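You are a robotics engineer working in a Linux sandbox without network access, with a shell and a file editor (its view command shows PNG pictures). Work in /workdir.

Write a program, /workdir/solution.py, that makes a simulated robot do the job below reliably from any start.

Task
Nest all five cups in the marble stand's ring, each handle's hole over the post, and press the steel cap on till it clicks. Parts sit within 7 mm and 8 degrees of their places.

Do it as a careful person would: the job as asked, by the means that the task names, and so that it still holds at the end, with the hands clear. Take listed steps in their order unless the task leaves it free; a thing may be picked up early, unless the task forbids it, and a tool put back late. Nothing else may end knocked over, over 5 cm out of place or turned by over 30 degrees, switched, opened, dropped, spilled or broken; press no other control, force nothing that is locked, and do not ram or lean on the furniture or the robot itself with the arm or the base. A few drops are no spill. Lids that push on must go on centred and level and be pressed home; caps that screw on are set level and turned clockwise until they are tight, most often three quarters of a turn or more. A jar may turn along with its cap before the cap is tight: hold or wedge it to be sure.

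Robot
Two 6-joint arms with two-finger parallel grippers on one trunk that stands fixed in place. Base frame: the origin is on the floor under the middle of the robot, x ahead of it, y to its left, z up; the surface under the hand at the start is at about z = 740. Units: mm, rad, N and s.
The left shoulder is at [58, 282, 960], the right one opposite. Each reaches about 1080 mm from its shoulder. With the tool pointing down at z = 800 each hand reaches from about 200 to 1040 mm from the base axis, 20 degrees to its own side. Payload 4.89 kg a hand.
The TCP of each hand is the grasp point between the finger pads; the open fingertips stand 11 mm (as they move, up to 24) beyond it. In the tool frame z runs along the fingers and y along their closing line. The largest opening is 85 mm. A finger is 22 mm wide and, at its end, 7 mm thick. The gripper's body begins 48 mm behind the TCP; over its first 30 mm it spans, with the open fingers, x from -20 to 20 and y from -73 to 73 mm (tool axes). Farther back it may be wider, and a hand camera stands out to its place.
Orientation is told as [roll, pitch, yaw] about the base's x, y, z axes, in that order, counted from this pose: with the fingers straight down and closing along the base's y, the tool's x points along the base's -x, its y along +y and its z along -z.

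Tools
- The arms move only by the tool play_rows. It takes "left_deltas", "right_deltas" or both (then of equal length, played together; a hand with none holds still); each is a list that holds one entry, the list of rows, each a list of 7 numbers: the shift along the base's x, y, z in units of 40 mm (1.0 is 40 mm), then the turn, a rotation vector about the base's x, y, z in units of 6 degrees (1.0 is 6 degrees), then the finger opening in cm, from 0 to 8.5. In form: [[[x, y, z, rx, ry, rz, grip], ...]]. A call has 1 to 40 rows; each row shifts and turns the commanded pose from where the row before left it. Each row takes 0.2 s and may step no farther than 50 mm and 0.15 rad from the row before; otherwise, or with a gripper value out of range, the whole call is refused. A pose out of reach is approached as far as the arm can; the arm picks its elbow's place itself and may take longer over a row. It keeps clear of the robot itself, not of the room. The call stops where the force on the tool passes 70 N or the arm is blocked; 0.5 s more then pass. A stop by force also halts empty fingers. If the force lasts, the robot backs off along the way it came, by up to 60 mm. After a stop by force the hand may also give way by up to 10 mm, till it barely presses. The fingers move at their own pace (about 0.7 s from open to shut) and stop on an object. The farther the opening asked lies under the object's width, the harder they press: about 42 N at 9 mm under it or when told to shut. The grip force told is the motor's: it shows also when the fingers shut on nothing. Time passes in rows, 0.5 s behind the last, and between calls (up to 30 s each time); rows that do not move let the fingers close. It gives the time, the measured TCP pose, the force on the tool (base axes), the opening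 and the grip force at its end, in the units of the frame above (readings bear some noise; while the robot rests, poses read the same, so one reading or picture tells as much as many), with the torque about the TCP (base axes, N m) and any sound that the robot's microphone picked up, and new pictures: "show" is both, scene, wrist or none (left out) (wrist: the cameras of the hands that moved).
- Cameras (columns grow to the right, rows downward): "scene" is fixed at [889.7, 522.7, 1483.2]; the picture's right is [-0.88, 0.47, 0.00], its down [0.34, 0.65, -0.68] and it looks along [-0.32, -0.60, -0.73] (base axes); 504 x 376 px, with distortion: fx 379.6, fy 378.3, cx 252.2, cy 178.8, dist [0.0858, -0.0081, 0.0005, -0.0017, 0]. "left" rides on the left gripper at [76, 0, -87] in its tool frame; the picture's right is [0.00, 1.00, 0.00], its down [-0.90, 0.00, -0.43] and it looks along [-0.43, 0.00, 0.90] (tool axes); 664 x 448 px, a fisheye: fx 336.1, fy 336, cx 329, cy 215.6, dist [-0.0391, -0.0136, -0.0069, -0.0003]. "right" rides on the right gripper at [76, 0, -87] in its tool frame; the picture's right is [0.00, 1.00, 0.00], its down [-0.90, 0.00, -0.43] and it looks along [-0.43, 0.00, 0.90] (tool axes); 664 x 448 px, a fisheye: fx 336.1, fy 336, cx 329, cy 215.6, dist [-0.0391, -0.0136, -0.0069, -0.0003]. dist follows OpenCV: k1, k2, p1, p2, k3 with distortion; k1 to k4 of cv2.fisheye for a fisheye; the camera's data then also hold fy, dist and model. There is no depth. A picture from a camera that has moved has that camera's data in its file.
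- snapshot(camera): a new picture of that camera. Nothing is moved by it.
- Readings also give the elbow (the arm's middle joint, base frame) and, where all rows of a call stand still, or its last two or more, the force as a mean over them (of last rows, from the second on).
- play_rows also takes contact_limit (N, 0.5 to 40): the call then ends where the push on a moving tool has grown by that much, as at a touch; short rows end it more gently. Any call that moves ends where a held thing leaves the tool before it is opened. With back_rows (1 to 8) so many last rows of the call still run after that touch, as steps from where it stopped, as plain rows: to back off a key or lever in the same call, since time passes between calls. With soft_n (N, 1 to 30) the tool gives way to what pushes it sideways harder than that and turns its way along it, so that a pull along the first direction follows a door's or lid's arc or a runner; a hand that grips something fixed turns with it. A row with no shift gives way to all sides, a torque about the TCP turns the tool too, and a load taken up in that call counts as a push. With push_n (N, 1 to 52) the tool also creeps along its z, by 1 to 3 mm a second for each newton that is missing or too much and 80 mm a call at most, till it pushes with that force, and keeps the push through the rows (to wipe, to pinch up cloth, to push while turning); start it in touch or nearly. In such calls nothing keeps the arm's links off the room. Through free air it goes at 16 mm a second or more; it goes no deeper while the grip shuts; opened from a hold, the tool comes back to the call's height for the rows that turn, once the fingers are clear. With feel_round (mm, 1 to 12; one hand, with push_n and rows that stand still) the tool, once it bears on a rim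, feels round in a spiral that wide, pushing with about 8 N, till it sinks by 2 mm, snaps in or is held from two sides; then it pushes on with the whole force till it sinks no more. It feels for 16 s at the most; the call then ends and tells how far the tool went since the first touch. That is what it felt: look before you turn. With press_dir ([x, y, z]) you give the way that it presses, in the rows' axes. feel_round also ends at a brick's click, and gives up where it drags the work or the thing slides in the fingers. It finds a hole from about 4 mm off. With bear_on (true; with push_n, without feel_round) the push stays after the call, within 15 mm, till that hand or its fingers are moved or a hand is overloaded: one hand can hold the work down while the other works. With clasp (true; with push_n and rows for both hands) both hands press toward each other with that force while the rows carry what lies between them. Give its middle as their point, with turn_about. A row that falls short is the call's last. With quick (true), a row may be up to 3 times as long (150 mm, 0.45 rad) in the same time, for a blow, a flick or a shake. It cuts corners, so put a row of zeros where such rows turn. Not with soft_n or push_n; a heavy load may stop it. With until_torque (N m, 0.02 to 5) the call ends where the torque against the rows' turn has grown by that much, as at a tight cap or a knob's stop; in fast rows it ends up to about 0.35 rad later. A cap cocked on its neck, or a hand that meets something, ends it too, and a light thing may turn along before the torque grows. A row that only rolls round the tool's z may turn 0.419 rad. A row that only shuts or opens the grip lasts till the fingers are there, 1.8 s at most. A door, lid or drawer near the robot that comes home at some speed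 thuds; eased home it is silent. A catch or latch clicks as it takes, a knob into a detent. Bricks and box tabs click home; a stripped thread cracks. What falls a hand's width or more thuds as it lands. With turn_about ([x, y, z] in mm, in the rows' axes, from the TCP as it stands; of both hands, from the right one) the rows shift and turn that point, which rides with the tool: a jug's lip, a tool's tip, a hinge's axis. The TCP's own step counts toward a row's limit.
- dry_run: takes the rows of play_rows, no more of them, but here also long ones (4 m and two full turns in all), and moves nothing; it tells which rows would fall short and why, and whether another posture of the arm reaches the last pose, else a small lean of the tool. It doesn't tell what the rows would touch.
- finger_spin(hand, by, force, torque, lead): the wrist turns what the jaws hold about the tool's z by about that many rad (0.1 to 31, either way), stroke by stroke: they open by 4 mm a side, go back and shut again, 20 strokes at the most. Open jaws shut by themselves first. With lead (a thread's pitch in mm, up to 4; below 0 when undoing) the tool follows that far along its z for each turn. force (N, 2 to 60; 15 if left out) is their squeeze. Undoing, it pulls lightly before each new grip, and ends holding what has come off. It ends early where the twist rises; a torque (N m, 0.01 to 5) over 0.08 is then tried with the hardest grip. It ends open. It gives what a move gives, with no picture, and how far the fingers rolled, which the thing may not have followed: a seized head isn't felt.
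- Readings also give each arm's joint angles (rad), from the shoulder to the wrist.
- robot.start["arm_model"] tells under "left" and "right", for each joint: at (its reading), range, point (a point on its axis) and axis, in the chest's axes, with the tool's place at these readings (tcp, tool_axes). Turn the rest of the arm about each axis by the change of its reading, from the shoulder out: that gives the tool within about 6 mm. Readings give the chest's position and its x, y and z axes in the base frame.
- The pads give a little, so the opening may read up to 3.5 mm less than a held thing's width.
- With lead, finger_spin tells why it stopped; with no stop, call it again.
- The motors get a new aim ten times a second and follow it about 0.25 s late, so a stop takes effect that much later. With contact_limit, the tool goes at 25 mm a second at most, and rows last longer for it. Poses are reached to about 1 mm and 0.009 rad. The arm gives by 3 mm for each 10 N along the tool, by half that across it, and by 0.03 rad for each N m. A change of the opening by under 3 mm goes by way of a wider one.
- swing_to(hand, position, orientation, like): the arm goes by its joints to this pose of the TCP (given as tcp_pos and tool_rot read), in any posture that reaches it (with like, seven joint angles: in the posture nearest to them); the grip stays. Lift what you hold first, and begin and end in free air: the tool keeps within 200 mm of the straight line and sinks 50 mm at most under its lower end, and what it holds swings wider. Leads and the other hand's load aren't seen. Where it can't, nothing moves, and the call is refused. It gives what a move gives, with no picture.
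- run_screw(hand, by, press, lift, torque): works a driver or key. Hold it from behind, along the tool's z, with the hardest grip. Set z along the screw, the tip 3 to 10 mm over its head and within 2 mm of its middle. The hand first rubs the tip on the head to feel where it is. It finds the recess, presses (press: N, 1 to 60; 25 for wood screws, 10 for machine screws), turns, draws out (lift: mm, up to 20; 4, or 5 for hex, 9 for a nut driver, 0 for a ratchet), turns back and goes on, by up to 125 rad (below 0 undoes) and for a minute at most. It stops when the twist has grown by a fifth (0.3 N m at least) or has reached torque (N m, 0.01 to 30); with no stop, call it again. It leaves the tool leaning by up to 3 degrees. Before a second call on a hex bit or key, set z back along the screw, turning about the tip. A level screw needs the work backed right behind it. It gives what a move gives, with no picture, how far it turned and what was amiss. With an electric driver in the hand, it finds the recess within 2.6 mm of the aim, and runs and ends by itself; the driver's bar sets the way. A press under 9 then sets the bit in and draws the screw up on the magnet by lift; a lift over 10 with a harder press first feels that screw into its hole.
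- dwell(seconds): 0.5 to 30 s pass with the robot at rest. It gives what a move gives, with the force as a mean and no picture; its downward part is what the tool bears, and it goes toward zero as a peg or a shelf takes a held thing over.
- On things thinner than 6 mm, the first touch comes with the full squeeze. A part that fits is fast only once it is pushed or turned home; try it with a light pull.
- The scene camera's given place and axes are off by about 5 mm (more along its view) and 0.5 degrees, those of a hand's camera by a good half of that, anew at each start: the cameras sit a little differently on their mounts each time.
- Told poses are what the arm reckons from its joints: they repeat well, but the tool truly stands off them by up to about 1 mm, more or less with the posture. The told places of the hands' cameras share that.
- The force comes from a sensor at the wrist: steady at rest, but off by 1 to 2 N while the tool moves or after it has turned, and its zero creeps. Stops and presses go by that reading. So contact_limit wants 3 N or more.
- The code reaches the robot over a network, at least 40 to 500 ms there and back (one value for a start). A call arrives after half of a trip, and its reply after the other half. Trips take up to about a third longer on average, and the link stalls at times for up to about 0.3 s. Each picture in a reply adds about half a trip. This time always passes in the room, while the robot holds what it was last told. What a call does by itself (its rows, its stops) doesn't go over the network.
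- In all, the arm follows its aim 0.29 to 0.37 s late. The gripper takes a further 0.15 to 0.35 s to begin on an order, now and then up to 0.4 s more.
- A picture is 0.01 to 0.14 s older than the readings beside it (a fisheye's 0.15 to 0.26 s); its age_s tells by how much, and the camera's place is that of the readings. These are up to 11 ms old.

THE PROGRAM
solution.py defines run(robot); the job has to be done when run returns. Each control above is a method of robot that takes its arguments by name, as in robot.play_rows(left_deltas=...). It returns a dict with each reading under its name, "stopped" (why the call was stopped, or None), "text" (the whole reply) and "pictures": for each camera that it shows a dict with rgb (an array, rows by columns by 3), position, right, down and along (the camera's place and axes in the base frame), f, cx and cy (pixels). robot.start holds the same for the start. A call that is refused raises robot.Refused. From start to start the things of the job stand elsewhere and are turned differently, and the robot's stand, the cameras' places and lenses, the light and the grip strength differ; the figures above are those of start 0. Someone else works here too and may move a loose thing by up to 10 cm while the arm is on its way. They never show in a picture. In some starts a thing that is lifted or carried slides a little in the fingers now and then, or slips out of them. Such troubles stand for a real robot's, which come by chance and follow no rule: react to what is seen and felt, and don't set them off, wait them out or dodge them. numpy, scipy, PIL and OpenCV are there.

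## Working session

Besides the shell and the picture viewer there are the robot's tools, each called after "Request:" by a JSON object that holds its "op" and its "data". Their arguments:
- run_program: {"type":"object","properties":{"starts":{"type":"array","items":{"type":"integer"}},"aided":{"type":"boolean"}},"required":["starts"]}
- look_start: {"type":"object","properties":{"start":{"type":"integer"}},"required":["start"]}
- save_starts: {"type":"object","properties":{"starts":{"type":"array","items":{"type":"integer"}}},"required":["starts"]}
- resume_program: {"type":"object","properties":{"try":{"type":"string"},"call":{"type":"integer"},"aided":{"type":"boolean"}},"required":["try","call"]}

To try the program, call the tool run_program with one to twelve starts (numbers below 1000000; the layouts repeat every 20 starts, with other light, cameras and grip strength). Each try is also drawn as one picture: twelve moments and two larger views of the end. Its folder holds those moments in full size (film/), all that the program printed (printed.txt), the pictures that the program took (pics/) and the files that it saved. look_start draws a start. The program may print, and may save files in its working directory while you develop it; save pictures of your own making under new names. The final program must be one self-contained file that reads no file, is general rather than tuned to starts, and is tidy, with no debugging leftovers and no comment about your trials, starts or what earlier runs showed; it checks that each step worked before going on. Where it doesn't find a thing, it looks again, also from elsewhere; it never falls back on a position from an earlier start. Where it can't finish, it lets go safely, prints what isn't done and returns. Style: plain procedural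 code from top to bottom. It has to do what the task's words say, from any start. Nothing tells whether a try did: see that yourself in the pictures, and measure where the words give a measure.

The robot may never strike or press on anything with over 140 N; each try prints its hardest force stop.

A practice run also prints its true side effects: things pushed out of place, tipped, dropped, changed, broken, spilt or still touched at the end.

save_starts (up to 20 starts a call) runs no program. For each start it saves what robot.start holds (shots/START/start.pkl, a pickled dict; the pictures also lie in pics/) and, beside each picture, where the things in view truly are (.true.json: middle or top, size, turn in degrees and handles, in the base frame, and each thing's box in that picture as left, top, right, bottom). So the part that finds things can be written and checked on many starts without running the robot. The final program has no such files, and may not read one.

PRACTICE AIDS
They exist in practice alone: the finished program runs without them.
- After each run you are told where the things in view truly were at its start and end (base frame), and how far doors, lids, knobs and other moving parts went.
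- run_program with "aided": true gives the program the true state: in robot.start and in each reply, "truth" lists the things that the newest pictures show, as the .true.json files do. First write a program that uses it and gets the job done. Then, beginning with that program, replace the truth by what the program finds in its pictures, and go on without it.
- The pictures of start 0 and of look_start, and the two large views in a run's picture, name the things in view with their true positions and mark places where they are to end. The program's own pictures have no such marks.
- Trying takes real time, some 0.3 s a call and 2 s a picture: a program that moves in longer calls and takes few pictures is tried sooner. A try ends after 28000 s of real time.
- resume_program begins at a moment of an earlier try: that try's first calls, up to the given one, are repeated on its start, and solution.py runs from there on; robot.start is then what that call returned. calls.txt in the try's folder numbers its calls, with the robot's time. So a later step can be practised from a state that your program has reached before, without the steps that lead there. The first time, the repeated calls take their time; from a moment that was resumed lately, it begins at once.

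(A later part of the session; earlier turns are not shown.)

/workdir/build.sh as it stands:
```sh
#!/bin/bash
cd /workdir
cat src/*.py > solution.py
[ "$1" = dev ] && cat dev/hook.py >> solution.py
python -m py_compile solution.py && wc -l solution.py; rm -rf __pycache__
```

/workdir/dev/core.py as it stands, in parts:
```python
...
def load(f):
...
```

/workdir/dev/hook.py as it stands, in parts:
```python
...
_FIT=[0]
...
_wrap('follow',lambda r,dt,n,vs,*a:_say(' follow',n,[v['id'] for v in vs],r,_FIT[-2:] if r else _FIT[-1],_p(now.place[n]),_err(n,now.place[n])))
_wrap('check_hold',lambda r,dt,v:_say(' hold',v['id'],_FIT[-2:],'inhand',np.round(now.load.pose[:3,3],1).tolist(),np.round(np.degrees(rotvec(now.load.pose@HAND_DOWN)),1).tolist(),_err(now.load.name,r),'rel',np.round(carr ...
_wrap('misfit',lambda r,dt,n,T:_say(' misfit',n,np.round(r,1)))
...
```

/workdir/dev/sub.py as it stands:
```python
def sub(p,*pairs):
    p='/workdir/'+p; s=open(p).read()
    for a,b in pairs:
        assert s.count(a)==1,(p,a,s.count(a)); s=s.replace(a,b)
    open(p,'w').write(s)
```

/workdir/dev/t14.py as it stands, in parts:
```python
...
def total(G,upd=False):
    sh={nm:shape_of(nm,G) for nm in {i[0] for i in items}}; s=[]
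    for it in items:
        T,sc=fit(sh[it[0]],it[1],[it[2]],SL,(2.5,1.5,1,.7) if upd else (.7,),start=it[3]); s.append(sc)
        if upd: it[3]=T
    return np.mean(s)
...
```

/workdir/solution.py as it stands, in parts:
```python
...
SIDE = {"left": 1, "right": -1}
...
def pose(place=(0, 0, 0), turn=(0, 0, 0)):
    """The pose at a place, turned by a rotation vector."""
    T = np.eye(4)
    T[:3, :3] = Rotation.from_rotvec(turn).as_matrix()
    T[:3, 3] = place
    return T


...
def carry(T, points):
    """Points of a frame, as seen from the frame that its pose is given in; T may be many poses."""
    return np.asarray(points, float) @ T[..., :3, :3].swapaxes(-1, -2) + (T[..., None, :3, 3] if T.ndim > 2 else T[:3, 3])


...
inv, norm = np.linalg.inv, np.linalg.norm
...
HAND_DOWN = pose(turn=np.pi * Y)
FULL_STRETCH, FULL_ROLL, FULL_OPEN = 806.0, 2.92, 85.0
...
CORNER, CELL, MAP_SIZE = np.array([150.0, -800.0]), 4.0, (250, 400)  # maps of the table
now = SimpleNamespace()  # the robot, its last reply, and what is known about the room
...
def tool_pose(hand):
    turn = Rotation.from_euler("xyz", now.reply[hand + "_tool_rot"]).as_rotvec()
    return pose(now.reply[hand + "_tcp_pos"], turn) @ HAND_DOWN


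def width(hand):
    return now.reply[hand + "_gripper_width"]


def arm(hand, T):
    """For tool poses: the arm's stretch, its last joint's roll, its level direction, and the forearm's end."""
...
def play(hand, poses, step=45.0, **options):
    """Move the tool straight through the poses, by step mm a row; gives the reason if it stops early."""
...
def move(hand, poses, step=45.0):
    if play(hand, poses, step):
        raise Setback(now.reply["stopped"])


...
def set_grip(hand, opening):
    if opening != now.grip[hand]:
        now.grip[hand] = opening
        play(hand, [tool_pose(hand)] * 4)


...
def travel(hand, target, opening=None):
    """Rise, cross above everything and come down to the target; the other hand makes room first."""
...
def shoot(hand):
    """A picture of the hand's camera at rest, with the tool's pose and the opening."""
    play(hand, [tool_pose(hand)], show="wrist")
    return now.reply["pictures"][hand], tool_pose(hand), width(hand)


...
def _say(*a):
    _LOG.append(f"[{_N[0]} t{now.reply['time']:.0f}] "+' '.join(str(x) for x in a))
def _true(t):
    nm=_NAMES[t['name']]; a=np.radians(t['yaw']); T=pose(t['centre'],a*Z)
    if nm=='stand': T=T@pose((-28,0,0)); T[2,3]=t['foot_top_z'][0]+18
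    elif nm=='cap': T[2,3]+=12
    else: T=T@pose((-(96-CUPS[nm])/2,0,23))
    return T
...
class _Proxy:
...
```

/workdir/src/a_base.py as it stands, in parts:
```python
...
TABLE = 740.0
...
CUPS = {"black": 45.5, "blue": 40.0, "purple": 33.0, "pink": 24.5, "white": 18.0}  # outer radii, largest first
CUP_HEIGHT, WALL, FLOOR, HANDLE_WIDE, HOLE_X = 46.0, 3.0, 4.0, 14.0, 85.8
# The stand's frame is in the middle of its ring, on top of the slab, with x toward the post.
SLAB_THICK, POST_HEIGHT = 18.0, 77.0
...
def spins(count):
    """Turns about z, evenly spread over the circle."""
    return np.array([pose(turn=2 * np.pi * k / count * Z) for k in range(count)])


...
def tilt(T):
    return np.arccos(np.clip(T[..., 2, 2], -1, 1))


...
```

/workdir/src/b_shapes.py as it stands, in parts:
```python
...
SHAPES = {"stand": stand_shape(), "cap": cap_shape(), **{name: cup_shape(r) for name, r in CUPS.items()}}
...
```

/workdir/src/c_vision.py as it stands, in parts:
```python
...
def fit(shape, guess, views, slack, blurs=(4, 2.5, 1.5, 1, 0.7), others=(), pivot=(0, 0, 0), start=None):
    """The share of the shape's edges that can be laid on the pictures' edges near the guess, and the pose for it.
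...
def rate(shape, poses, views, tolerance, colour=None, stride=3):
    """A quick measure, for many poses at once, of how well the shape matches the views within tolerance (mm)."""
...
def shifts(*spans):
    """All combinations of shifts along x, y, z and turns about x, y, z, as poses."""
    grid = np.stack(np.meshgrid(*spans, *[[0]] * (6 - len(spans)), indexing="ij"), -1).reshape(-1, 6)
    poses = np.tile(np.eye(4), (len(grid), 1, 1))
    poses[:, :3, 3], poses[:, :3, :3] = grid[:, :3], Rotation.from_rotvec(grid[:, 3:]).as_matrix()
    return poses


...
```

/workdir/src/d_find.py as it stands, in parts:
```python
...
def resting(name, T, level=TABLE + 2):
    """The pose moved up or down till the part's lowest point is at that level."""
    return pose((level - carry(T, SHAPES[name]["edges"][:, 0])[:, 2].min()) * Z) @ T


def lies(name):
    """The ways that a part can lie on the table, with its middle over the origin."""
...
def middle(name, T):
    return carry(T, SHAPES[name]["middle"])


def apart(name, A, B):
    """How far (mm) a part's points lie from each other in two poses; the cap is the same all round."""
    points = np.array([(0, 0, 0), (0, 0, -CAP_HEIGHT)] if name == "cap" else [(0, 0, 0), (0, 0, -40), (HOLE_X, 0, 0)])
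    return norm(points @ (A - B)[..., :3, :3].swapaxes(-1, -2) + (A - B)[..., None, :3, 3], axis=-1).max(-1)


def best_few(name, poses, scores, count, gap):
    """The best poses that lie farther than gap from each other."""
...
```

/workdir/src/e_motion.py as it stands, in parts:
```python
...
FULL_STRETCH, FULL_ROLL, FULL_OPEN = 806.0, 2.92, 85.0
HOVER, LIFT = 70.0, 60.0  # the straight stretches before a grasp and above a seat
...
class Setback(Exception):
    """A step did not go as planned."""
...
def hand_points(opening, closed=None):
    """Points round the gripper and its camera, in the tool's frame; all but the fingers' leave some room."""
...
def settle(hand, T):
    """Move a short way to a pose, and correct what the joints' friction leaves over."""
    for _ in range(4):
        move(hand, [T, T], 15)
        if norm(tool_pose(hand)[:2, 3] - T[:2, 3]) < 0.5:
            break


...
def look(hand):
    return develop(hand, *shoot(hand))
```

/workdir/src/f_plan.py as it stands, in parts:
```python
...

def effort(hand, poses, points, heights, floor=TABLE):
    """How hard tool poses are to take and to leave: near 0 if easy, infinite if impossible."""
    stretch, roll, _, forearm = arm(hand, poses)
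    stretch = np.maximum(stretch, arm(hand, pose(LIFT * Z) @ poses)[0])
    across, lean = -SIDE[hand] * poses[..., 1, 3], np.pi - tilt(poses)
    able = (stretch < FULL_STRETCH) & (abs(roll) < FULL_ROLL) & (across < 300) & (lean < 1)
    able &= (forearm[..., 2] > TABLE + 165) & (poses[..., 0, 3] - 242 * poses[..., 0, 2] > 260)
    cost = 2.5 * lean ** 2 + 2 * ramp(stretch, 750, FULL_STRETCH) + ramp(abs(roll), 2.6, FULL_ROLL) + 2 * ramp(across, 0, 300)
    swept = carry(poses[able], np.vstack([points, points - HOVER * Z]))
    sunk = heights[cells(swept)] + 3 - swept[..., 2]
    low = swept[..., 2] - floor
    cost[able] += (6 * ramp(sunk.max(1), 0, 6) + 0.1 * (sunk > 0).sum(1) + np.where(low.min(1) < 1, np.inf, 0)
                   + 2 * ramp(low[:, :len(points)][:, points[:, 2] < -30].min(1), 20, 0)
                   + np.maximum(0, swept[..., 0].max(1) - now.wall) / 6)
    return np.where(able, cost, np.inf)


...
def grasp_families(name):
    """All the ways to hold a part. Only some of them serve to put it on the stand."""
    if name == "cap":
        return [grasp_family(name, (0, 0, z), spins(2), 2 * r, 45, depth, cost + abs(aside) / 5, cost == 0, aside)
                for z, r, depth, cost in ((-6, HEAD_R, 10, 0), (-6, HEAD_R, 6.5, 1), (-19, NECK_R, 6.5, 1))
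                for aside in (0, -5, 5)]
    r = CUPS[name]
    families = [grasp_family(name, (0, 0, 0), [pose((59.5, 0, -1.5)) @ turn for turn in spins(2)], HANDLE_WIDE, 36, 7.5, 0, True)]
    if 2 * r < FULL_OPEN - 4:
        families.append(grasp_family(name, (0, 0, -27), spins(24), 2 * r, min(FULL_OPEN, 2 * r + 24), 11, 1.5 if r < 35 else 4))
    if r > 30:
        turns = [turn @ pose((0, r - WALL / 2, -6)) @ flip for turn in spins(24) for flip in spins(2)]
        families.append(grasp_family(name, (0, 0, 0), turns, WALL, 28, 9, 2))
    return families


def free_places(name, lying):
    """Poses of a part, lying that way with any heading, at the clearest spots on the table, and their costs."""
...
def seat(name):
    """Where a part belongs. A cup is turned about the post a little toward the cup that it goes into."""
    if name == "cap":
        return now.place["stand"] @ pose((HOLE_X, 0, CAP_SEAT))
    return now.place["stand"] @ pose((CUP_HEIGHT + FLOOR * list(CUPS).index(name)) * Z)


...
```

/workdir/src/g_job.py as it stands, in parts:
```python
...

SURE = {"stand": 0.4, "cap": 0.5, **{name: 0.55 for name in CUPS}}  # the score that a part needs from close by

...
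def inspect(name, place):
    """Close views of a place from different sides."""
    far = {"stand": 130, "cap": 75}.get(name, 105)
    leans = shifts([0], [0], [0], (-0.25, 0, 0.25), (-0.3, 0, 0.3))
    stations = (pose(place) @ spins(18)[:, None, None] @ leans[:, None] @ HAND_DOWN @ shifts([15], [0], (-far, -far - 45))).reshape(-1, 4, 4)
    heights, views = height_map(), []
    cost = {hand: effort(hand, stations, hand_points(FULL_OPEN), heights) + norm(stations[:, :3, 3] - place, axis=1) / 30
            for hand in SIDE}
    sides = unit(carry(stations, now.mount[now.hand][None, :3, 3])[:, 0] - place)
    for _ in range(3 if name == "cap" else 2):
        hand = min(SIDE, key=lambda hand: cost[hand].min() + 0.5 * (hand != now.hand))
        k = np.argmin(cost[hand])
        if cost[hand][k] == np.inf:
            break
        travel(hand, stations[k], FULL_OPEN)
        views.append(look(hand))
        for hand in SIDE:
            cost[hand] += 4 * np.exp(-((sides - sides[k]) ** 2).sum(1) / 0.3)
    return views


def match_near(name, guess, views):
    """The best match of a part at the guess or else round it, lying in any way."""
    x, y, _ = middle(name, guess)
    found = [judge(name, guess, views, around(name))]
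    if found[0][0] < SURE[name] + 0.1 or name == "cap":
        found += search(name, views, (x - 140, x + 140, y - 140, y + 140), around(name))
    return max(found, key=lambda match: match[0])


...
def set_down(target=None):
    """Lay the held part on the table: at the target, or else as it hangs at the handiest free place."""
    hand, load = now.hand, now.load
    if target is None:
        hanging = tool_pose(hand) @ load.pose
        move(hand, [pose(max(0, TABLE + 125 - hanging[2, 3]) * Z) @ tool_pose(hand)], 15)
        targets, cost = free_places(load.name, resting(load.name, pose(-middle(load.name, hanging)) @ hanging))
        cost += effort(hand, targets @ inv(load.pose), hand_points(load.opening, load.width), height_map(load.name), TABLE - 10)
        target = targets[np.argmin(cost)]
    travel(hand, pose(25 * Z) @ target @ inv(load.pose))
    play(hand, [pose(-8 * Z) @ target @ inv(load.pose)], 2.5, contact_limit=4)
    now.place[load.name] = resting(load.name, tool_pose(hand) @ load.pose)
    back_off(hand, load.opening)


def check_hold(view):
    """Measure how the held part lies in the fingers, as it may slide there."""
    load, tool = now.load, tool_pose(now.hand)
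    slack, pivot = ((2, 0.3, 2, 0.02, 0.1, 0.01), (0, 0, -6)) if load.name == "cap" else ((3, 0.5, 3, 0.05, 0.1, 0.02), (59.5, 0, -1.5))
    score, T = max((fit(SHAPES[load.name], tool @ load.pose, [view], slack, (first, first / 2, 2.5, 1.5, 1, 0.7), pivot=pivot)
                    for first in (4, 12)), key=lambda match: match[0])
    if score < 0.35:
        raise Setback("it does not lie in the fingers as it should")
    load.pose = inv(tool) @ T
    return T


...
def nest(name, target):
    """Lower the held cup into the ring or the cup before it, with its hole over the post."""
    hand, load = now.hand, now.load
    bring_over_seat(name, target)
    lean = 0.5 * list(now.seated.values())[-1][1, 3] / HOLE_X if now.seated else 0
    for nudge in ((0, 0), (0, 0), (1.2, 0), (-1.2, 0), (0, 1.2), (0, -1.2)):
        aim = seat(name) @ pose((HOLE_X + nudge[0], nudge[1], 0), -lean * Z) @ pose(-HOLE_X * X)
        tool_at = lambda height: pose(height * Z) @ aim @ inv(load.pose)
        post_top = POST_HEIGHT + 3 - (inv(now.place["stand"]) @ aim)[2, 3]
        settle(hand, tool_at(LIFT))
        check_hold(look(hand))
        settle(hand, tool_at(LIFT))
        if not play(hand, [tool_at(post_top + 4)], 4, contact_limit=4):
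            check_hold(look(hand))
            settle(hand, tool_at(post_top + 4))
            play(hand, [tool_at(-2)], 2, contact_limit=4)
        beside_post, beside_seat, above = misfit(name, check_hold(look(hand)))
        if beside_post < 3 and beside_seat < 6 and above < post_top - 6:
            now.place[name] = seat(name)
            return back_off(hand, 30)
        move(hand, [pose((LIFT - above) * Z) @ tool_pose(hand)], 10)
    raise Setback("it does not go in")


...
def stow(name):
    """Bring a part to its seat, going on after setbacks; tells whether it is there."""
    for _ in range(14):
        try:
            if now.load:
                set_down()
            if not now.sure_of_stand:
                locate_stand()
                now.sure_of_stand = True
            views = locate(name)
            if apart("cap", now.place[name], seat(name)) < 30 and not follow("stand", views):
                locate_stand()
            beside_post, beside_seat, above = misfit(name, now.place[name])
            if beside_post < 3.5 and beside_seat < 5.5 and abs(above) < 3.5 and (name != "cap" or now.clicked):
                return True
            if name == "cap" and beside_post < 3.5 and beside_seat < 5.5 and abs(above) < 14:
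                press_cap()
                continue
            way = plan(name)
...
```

Request:
{"op": "run_program", "data": {"starts": [60,80,100,120], "aided": true}}

```text
start 60: the program ran to its end; ended at 253 s after 141 calls; force stops 0; side effects: none; picture: runs/011_start60/film.png
truly, at the start (base frame, mm): marble cup stand middle [560.0, -30.0, 788.0], turned -157.0 degrees; black nesting cup middle [842.0, -96.0, 763.0], turned -153.0 degrees; blue nesting cup middle [670.0, 186.0, 768.0], turned -99.0 degrees; purple nesting cup middle [810.0, 236.0, 770.0], turned 147.0 degrees; pink nesting cup middle [630.0, -406.0, 763.0], turned -144.0 degrees; white nesting cup middle [556.0, 223.0, 768.0], turned 97.0 degrees; steel end cap middle [694.0, -43.0, 752.0], turned -50.0 degrees; wafer roll middle [666.0, 352.0, 783.0], turned -90.0 degrees; wafer roll middle [702.0, 352.0, 783.0], turned -90.0 degrees; stand pillar middle [618.0, 352.0, 789.0], turned -90.0 degrees; wafer roll middle [738.0, 352.0, 783.0], turned -90.0 degrees; wafer roll middle [774.0, 352.0, 783.0], turned -90.0 degrees; stand pillar middle [566.0, 352.0, 789.0], turned -90.0 degrees; purple ice cream ball middle [646.0, 440.0, 771.0], turned 120.0 degrees; blue ice cream ball middle [716.0, 440.0, 771.0], turned -90.0 degrees; topping board middle [701.0, 400.0, 755.0], turned -90.0 degrees
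truly, at the end (base frame, mm): marble cup stand middle [560.0, -30.0, 788.0], turned -157.0 degrees; black nesting cup middle [842.0, -96.0, 763.0], turned -153.0 degrees; blue nesting cup middle [671.0, 185.0, 768.0], turned -99.0 degrees; purple nesting cup middle [832.0, 177.0, 763.0], turned 171.0 degrees; pink nesting cup middle [630.0, -406.0, 763.0], turned -144.0 degrees; white nesting cup middle [556.0, 222.0, 768.0], turned 97.0 degrees; steel end cap middle [694.0, -43.0, 752.0], turned -50.0 degrees; green drying mat middle [678.0, 183.0, 742.0], turned -93.0 degrees; wafer roll middle [774.0, 352.0, 783.0], turned -90.0 degrees; wafer roll middle [738.0, 352.0, 783.0], turned -90.0 degrees; wafer roll middle [702.0, 352.0, 783.0], turned -90.0 degrees; wafer roll middle [666.0, 352.0, 783.0], turned -90.0 degrees; galaxy sign middle [847.0, 385.0, 772.0], turned -90.0 degrees; stand pillar middle [618.0, 352.0, 789.0], turned -90.0 degrees; topping board middle [701.0, 400.0, 755.0], turned -90.0 degrees; black ice cream ball middle [786.0, 440.0, 771.0], turned 50.0 degrees

start 80: the program ran to its end; ended at 198 s after 110 calls; force stops 0; side effects: none; picture: runs/011_start80/film.png
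truly, at the start (base frame, mm): marble cup stand middle [560.0, -30.0, 788.0], turned -157.0 degrees; black nesting cup middle [842.0, -96.0, 763.0], turned -153.0 degrees; blue nesting cup middle [670.0, 186.0, 768.0], turned -99.0 degrees; purple nesting cup middle [810.0, 236.0, 770.0], turned 147.0 degrees; pink nesting cup middle [630.0, -406.0, 763.0], turned -144.0 degrees; white nesting cup middle [556.0, 223.0, 768.0], turned 97.0 degrees; steel end cap middle [694.0, -43.0, 752.0], turned -50.0 degrees; green drying mat middle [678.0, 183.0, 742.0], turned -93.0 degrees; cream drying mat middle [675.0, -286.0, 742.0], turned -91.0 degrees; wafer roll middle [666.0, 352.0, 783.0], turned -90.0 degrees; stand pillar middle [618.0, 352.0, 789.0], turned -90.0 degrees; wafer roll middle [702.0, 352.0, 783.0], turned -90.0 degrees; wafer roll middle [738.0, 352.0, 783.0], turned -90.0 degrees; stand pillar middle [566.0, 352.0, 789.0], turned -90.0 degrees; wafer roll middle [774.0, 352.0, 783.0], turned -90.0 degrees; topping board middle [701.0, 400.0, 755.0], turned -90.0 degrees
truly, at the end (base frame, mm): marble cup stand middle [560.0, -30.0, 788.0], turned -157.0 degrees; black nesting cup middle [842.0, -96.0, 763.0], turned -153.0 degrees; blue nesting cup middle [670.0, 186.0, 768.0], turned -99.0 degrees; purple nesting cup middle [837.0, 115.0, 763.0], turned -158.0 degrees; pink nesting cup middle [630.0, -406.0, 763.0], turned -144.0 degrees; white nesting cup middle [556.0, 223.0, 768.0], turned 97.0 degrees; steel end cap middle [694.0, -43.0, 752.0], turned -50.0 degrees; green drying mat middle [678.0, 183.0, 742.0], turned -93.0 degrees; wafer roll middle [774.0, 352.0, 783.0], turned -90.0 degrees; wafer roll middle [738.0, 352.0, 783.0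], turned -90.0 degrees; wafer roll middle [702.0, 352.0, 783.0], turned -90.0 degrees; wafer roll middle [666.0, 352.0, 783.0], turned -90.0 degrees; galaxy sign middle [847.0, 385.0, 772.0], turned -90.0 degrees; stand pillar middle [618.0, 352.0, 789.0], turned -90.0 degrees; topping board middle [701.0, 400.0, 755.0], turned -90.0 degrees; stand pillar middle [566.0, 352.0, 789.0], turned -90.0 degrees

start 100: the program ran to its end; ended at 257 s after 155 calls; force stops 0; side effects: none; picture: runs/011_start100/film.png
truly, at the start (base frame, mm): marble cup stand middle [560.0, -30.0, 788.0], turned -157.0 degrees; black nesting cup middle [842.0, -96.0, 763.0], turned -153.0 degrees; blue nesting cup middle [670.0, 186.0, 768.0], turned -99.0 degrees; purple nesting cup middle [810.0, 237.0, 770.0], turned 147.0 degrees; pink nesting cup middle [630.0, -405.0, 763.0], turned -144.0 degrees; white nesting cup middle [555.0, 223.0, 768.0], turned 97.0 degrees; steel end cap middle [694.0, -43.0, 752.0], turned -50.0 degrees; stand pillar middle [618.0, 352.0, 789.0], turned -90.0 degrees; wafer roll middle [666.0, 352.0, 783.0], turned -90.0 degrees; wafer roll middle [702.0, 352.0, 783.0], turned -90.0 degrees; wafer roll middle [738.0, 352.0, 783.0], turned -90.0 degrees; stand pillar middle [566.0, 352.0, 789.0], turned -90.0 degrees; wafer roll middle [774.0, 352.0, 783.0], turned -90.0 degrees; green drying mat middle [678.0, 183.0, 742.0], turned -93.0 degrees; topping board middle [701.0, 400.0, 755.0], turned -90.0 degrees; purple ice cream ball middle [646.0, 440.0, 771.0], turned 120.0 degrees
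truly, at the end (base frame, mm): marble cup stand middle [560.0, -30.0, 788.0], turned -157.0 degrees; black nesting cup middle [842.0, -96.0, 763.0], turned -153.0 degrees; blue nesting cup middle [670.0, 186.0, 768.0], turned -99.0 degrees; purple nesting cup middle [812.0, 105.0, 769.0], turned 144.0 degrees; pink nesting cup middle [630.0, -405.0, 763.0], turned -144.0 degrees; white nesting cup middle [555.0, 223.0, 768.0], turned 97.0 degrees; steel end cap middle [694.0, -43.0, 752.0], turned -50.0 degrees; green drying mat middle [678.0, 183.0, 742.0], turned -93.0 degrees; wafer roll middle [774.0, 352.0, 783.0], turned -90.0 degrees; wafer roll middle [738.0, 352.0, 783.0], turned -90.0 degrees; wafer roll middle [702.0, 352.0, 783.0], turned -90.0 degrees; wafer roll middle [666.0, 352.0, 783.0], turned -90.0 degrees; galaxy sign middle [847.0, 385.0, 772.0], turned -90.0 degrees; stand pillar middle [618.0, 352.0, 789.0], turned -90.0 degrees; topping board middle [701.0, 400.0, 755.0], turned -90.0 degrees; stand pillar middle [566.0, 352.0, 789.0], turned -90.0 degrees

start 120: the program ran to its end; ended at 214 s after 155 calls; force stops 0; side effects: none; picture: runs/011_start120/film.png
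truly, at the start (base frame, mm): marble cup stand middle [560.0, -30.0, 788.0], turned -157.0 degrees; black nesting cup middle [842.0, -96.0, 763.0], turned -153.0 degrees; blue nesting cup middle [670.0, 186.0, 768.0], turned -99.0 degrees; purple nesting cup middle [810.0, 237.0, 770.0], turned 147.0 degrees; pink nesting cup middle [630.0, -405.0, 763.0], turned -144.0 degrees; white nesting cup middle [555.0, 223.0, 768.0], turned 97.0 degrees; steel end cap middle [694.0, -43.0, 752.0], turned -50.0 degrees; cream drying mat middle [675.0, -285.0, 742.0], turned -91.0 degrees; stand pillar middle [566.0, 352.0, 789.0], turned -90.0 degrees; green drying mat middle [678.0, 183.0, 742.0], turned -93.0 degrees; stand pillar middle [618.0, 352.0, 789.0], turned -90.0 degrees; wafer roll middle [666.0, 352.0, 783.0], turned -90.0 degrees; wafer roll middle [702.0, 352.0, 783.0], turned -90.0 degrees; wafer roll middle [738.0, 352.0, 783.0], turned -90.0 degrees; pink ice cream ball middle [576.0, 440.0, 771.0], turned -20.0 degrees; wafer roll middle [774.0, 352.0, 783.0], turned -90.0 degrees
truly, at the end (base frame, mm): marble cup stand middle [560.0, -30.0, 788.0], turned -157.0 degrees; black nesting cup middle [842.0, -96.0, 763.0], turned -153.0 degrees; blue nesting cup middle [670.0, 186.0, 768.0], turned -99.0 degrees; purple nesting cup middle [811.0, 105.0, 769.0], turned 141.0 degrees; pink nesting cup middle [630.0, -405.0, 763.0], turned -144.0 degrees; white nesting cup middle [555.0, 223.0, 768.0], turned 97.0 degrees; steel end cap middle [694.0, -43.0, 752.0], turned -50.0 degrees; green drying mat middle [678.0, 183.0, 742.0], turned -93.0 degrees; wafer roll middle [774.0, 352.0, 783.0], turned -90.0 degrees; wafer roll middle [738.0, 352.0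, 783.0], turned -90.0 degrees; wafer roll middle [702.0, 352.0, 783.0], turned -90.0 degrees; wafer roll middle [666.0, 352.0, 783.0], turned -90.0 degrees; galaxy sign middle [847.0, 385.0, 772.0], turned -90.0 degrees; stand pillar middle [618.0, 352.0, 789.0], turned -90.0 degrees; topping board middle [701.0, 400.0, 755.0], turned -90.0 degrees; stand pillar middle [566.0, 352.0, 789.0], turned -90.0 degrees
```

```bash
cd /workdir; for f in runs/011*/log.txt; do echo $f; grep -v call $f | cut -c1-200; done
```

```text
runs/011_start100/log.txt
[10 t26] grasp 24 13.7 22.9 [28.7  1.  22.7] 7
[35 t66] grasp 24 13.7 23.0 [28.6  0.8 22.9] 6
[60 t106] grasp 24 13.7 22.7 [27.8  1.3 22.5] 5
[85 t146] grasp 7.5 14.0 22.7 [28.1  1.  39. ] 6
[110 t185] grasp 7.5 14.0 22.6 [27.2  1.2 39.2] 6
[135 t225] grasp 7.5 14.0 23.2 [28.   1.1 39.2] 6
runs/011_start120/log.txt
[10 t24] grasp 24 13.7 23.0 [27.9  0.3 22.9] 7
[35 t57] grasp 24 13.7 22.9 [28.6  0.3 23.3] 6
[60 t90] grasp 24 13.7 23.0 [27.7  0.3 22.6] 6
[85 t122] grasp 7.5 14.0 23.2 [27.4 -0.4 39.2] 6
[110 t155] grasp 7.5 14.0 22.7 [27.9  0.3 38.9] 6
[135 t188] grasp 7.5 14.0 22.9 [28.2  0.3 38.7] 6
runs/011_start60/log.txt
[10 t25] grasp 24 13.4 38.7 [27.8  1.1 23.3] 6
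[35 t67] grasp 24 13.4 39.2 [28.4  1.  22.8] 6
[60 t107] grasp 24 13.4 38.9 [27.6  1.2 22.5] 6
[61 t109]   k 0 1.6 [10.7  0.9 50.9] 36 14.1
[85 t149] grasp 7.5 14.1 39.0 [28.4  0.2 39.5] 5
[89 t155]   k 3 5.9 [ 49.5  10.6 111.8] 7 0.0
[97 t182] grasp 7.5 14.1 38.5 [27.6 -0.  39.3] 0
[122 t223] grasp 7.5 14.1 38.7 [27.8 -0.3 39.6] 5
[139 t250]   k 16 26.4 [ 33.8  14.1 113.2] 2 0.0
runs/011_start80/log.txt
[10 t24] grasp 24 13.6 22.6 [29.   1.5 22.6] 7
[12 t28]   k 1 3.7 [ -1.7 -42.1  92.7] 7 0.0
[19 t40] grasp 24 13.6 21.6 [27.4  2.1 22.8] 7
[30 t57]   k 10 17.0 [26.   1.1 23.8] 8 13.6
[44 t80] grasp 24 13.6 22.0 [28.4  1.6 22.7] 6
[69 t119] grasp 7.5 14.0 21.6 [27.9  0.9 39.5] 6
[72 t124]   k 2 4.2 [ 12.7   9.9 113.9] 4 0.0
[80 t150] grasp 7.5 14.0 21.3 [27.7 -0.3 39.7] 0
[96 t175]   k 15 24.7 [ 56.1  44.6 110.1] 0 0.0
[103 t187] grasp 7.5 14.0 21.6 [27.7  0.1 39.3] 0
[107 t193]   k 3 6.0 [ 39.6  -0.8 105.4] 7 12.8
[108 t194]   k 4 7.2 [ 47.1  11.9 108.7] 0 0.0
```

```bash
cd /workdir; cat > dev/exp1.py <<'E'

def run(robot):
    vars(now).update(robot=_Proxy(robot), reply=robot.start, hand="right", grip=dict.fromkeys(SIDE, FULL_OPEN), load=None,
                     mount={}, grey={}, place={}, seated={}, clutter=np.zeros(MAP_SIZE), wall=900.0)
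    h='left'; nm='purple'
    travel(h,pose((700,200,1000))@HAND_DOWN); shoot(h)
    for depth in (7.5,16)*14:
        T=_true(_TR[nm])
        if _TR[nm]['tilt']>15: break
        G=pose((61,0,-1.5))@HAND_DOWN@pose((0,0,depth-25.1))
        if abs(arm(h,T@G)[1])>2.9: G=G@pose(turn=np.pi*Z)
        travel(h,pose(30*Z)@T@G,36); move(h,[T@G],20); set_grip(h,0)
        if width(h)<10: shoot(h); set_grip(h,36); continue
        rel=lambda: carry(inv(tool_pose(h)),_TR[nm]['centre'])
        last=rel(); lt=_TR[nm]['tilt']; ev=[]
        A=tool_pose(h); B=pose((830,100,786),2.6*Z)@pose((61,0,-1.5))@HAND_DOWN@pose((0,0,depth-25.1))
        if G[1,1]<0: B=B@pose(turn=np.pi*Z)
        t0=now.reply['time']
        for k,P in enumerate([pose(60*Z)@A]+[pose((0,y,60))@B for y in (0,-50,0,50)*2+(0,)]):
            play(h,[P],25); r=rel()
            if width(h)<7: ev.append('DROP'); break
            if norm(r-last)>1.8: ev.append((r-last).round().tolist()); last=r
        else:
            play(h,[pose(5*Z)@B],20)
        _say('depth',depth,'time',round(now.reply['time']-t0,1),ev)
        set_grip(h,36); play(h,[pose(60*Z)@tool_pose(h)])
    open('log.txt','w').write('\n'.join(_LOG)+'\n')
E
./build.sh dev; cat dev/exp1.py >> solution.py
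```

```text
1154 solution.py
```

Request:
{"op": "run_program", "data": {"starts": [60,80], "aided": true}}

```text
start 60: the program ran to its end; ended at 781 s after 481 calls; force stops 0; side effects: none; picture: runs/012_start60/film.png
truly, at the start (base frame, mm): marble cup stand middle [560.0, -30.0, 788.0], turned -157.0 degrees; black nesting cup middle [842.0, -96.0, 763.0], turned -153.0 degrees; blue nesting cup middle [670.0, 186.0, 768.0], turned -99.0 degrees; purple nesting cup middle [810.0, 236.0, 770.0], turned 147.0 degrees; pink nesting cup middle [630.0, -406.0, 763.0], turned -144.0 degrees; white nesting cup middle [556.0, 223.0, 768.0], turned 97.0 degrees; steel end cap middle [694.0, -43.0, 752.0], turned -50.0 degrees; wafer roll middle [666.0, 352.0, 783.0], turned -90.0 degrees; wafer roll middle [702.0, 352.0, 783.0], turned -90.0 degrees; stand pillar middle [618.0, 352.0, 789.0], turned -90.0 degrees; wafer roll middle [738.0, 352.0, 783.0], turned -90.0 degrees; wafer roll middle [774.0, 352.0, 783.0], turned -90.0 degrees; stand pillar middle [566.0, 352.0, 789.0], turned -90.0 degrees; purple ice cream ball middle [646.0, 440.0, 771.0], turned 120.0 degrees; blue ice cream ball middle [716.0, 440.0, 771.0], turned -90.0 degrees; topping board middle [701.0, 400.0, 755.0], turned -90.0 degrees
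truly, at the end (base frame, mm): marble cup stand middle [560.0, -30.0, 788.0], turned -157.0 degrees; black nesting cup middle [842.0, -96.0, 763.0], turned -153.0 degrees; blue nesting cup middle [671.0, 185.0, 768.0], turned -99.0 degrees; purple nesting cup middle [802.0, 116.0, 771.0], turned 150.0 degrees; pink nesting cup middle [630.0, -406.0, 763.0], turned -144.0 degrees; white nesting cup middle [556.0, 222.0, 768.0], turned 97.0 degrees; steel end cap middle [694.0, -43.0, 752.0], turned -50.0 degrees; green drying mat middle [679.0, 183.0, 742.0], turned -93.0 degrees; wafer roll middle [774.0, 352.0, 783.0], turned -90.0 degrees; wafer roll middle [738.0, 352.0, 783.0], turned -90.0 degrees; wafer roll middle [702.0, 352.0, 783.0], turned -90.0 degrees; wafer roll middle [666.0, 352.0, 783.0], turned -90.0 degrees; galaxy sign middle [847.0, 385.0, 772.0], turned -90.0 degrees; stand pillar middle [618.0, 352.0, 789.0], turned -90.0 degrees; topping board middle [701.0, 400.0, 755.0], turned -90.0 degrees; stand pillar middle [566.0, 352.0, 789.0], turned -90.0 degrees

start 80: the program ran to its end; ended at 214 s after 133 calls; force stops 0; side effects: none; picture: runs/012_start80/film.png
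truly, at the start (base frame, mm): marble cup stand middle [560.0, -30.0, 788.0], turned -157.0 degrees; black nesting cup middle [842.0, -96.0, 763.0], turned -153.0 degrees; blue nesting cup middle [670.0, 186.0, 768.0], turned -99.0 degrees; purple nesting cup middle [810.0, 236.0, 770.0], turned 147.0 degrees; pink nesting cup middle [630.0, -406.0, 763.0], turned -144.0 degrees; white nesting cup middle [556.0, 223.0, 768.0], turned 97.0 degrees; steel end cap middle [694.0, -43.0, 752.0], turned -50.0 degrees; green drying mat middle [678.0, 183.0, 742.0], turned -93.0 degrees; cream drying mat middle [675.0, -286.0, 742.0], turned -91.0 degrees; wafer roll middle [666.0, 352.0, 783.0], turned -90.0 degrees; stand pillar middle [618.0, 352.0, 789.0], turned -90.0 degrees; wafer roll middle [702.0, 352.0, 783.0], turned -90.0 degrees; wafer roll middle [738.0, 352.0, 783.0], turned -90.0 degrees; stand pillar middle [566.0, 352.0, 789.0], turned -90.0 degrees; wafer roll middle [774.0, 352.0, 783.0], turned -90.0 degrees; topping board middle [701.0, 400.0, 755.0], turned -90.0 degrees
truly, at the end (base frame, mm): marble cup stand middle [560.0, -30.0, 788.0], turned -157.0 degrees; black nesting cup middle [842.0, -96.0, 763.0], turned -153.0 degrees; blue nesting cup middle [671.0, 186.0, 768.0], turned -99.0 degrees; purple nesting cup middle [746.0, 126.0, 770.0], turned 148.0 degrees; pink nesting cup middle [630.0, -406.0, 763.0], turned -144.0 degrees; white nesting cup middle [556.0, 223.0, 768.0], turned 97.0 degrees; steel end cap middle [694.0, -43.0, 752.0], turned -50.0 degrees; green drying mat middle [678.0, 183.0, 742.0], turned -93.0 degrees; wafer roll middle [774.0, 352.0, 783.0], turned -90.0 degrees; wafer roll middle [738.0, 352.0, 783.0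], turned -90.0 degrees; wafer roll middle [702.0, 352.0, 783.0], turned -90.0 degrees; wafer roll middle [666.0, 352.0, 783.0], turned -90.0 degrees; stand pillar middle [618.0, 352.0, 789.0], turned -90.0 degrees; galaxy sign middle [847.0, 385.0, 772.0], turned -90.0 degrees; topping board middle [701.0, 400.0, 755.0], turned -90.0 degrees; stand pillar middle [566.0, 352.0, 789.0], turned -90.0 degrees
```

```bash
cd /workdir; for f in runs/012*/log.txt; do echo $f; for d in 7.5 16; do grep "depth $d" $f | cut -d' ' -f6- | tr '\n' ';'; echo; done; done
```

```text
runs/012_start60/log.txt
16.5 [[-2.0, -1.0, 1.0]];16.0 [[-2.0, -2.0, 1.0]];15.7 [];16.5 [];15.9 [];16.5 [];16.3 [];16.3 [];16.0 [];17.5 [[-4.0, -0.0, 3.0]];15.9 [];16.1 [[-1.0, 0.0, 2.0]];16.1 [];15.8 [];
15.6 [[-2.0, -1.0, 1.0]];16.3 [];15.9 [];16.4 [];15.8 [];16.2 [];15.6 [[-1.0, -1.0, 2.0]];16.2 [];15.8 [];19.7 [];18.6 [];15.7 [[-9.0, -0.0, 23.0], [-3.0, -0.0, 2.0]];16.0 [[-20.0, -1.0, 29.0], [2.0, 0.0, -1.0]];15.9 [[-1.0, -1.0, 1.0]];
runs/012_start80/log.txt
16.3 [[-1.0, -1.0, 2.0]];15.7 [[-2.0, -1.0, 2.0]];15.5 [];15.4 [];
15.3 [];15.8 [];15.7 [];4.0 [[-28.0, -2.0, 24.0], 'DROP'];
```

```bash
cd /workdir; python - <<'E'
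exec(open('dev/sub.py').read())
sub('src/a_base.py',("# The stand's frame","PINCH = np.array([60.0, 0.0, -1.5])  # where the fingers hold a handle by its edges\n# The stand's frame"))
sub('src/f_plan.py',("[pose((59.5, 0, -1.5)) @ turn for turn in spins(2)], HANDLE_WIDE, 36, 7.5, 0, True)","pose(PINCH) @ spins(2), HANDLE_WIDE, 36, 8.5, 0, True)"))
sub('src/g_job.py',
('{name: 0.55 for name in CUPS}','{name: 0.48 for name in CUPS}'),
('SURE[name] + 0.1 or','SURE[name] + 0.12 or'),
('''        hand = min(SIDE, key=lambda hand: cost[hand].min() + 0.5 * (hand != now.hand))
        k = np.argmin(cost[hand])
''','''        total = {hand: cost[hand] + 0.4 * abs(arm(hand, stations)[1] - arm(hand, tool_pose(hand))[1]) for hand in SIDE}
        hand = min(SIDE, key=lambda hand: total[hand].min() + (hand != now.hand))
        k = np.argmin(total[hand])
'''),
('''    slack, pivot = ((2, 0.3, 2, 0.02, 0.1, 0.01), (0, 0, -6)) if load.name == "cap" else ((3, 0.5, 3, 0.05, 0.1, 0.02), (59.5, 0, -1.5))
    score, T = max((fit(SHAPES[load.name], tool @ load.pose, [view], slack, (first, first / 2, 2.5, 1.5, 1, 0.7), pivot=pivot)
                    for first in (4, 12)), key=lambda match: match[0])
''','''    shape, T = SHAPES[load.name], tool @ load.pose
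    slack, pivot = ((2, 0.3, 2, 0.02, 0.1, 0.01), -6 * Z) if load.name == "cap" else ((3, 0.5, 3, 0.05, 0.1, 0.02), PINCH)
    slid = T @ pose(pivot) @ shifts(np.arange(-8, 9, 2), [0], np.arange(-12, 5, 2), [0], np.arange(-1, 0.5, 0.03)) @ pose(-pivot)
    guesses = [T, *best_few(load.name, slid, rate(shape, slid, [view], 1), 3, 5)]
    found = [fit(shape, guess, [view], slack, pivot=pivot) for guess in guesses]
    score, T = max(found, key=lambda match: match[0] + 0.05 * (match is found[0]))
'''),
('''        targets, cost = free_places(load.name, resting(load.name, pose(-middle(load.name, hanging)) @ hanging))
        cost += effort(''','''        ways = lies(load.name)[0], resting(load.name, pose(-middle(load.name, hanging)) @ hanging)
        targets, cost = (np.concatenate(both) for both in zip(*(free_places(load.name, way) for way in ways)))
        cost += 4 * tilt(targets) + effort('''),
('''    travel(hand, pose(25 * Z) @ target @ inv(load.pose))
    play(hand, [pose(-8 * Z) @ target @ inv(load.pose)], 2.5, contact_limit=4)
''','''    travel(hand, pose(45 * Z) @ target @ inv(load.pose))
    play(hand, [pose(-10 * Z) @ target @ inv(load.pose)], 3, contact_limit=4)
'''),
('''        settle(hand, tool_at(LIFT))
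        check_hold(look(hand))
        settle(hand, tool_at(LIFT))
''','''        if effort(hand, tool_at(0)[None], hand_points(load.width), 0 * now.clutter, spare=9) == np.inf or tilt(load.pose) < 2.5:
            raise Setback("it has turned too far in the fingers")
        move(hand, [tool_at(LIFT)], 25)
        check_hold(look(hand))
        settle(hand, tool_at(LIFT))
'''),
('apart("cap", now.place[name], seat(name)) < 30','norm((now.place[name] - seat(name))[:3, 3]) < 30'),
('for _ in range(14):','for _ in range(20):'),
)
sub('src/f_plan.py',('floor=TABLE):','floor=TABLE, spare=0):'),('(stretch < FULL_STRETCH) & (abs(roll) < FULL_ROLL)','(stretch < FULL_STRETCH + spare) & (abs(roll) < FULL_ROLL + spare / 100)'))
sub('dev/hook.py',("v['id'],_FIT[-2:],'inhand'","v['id'],_FIT[-4:],'inhand'"))
E
./build.sh dev
```

```text
1162 solution.py
```

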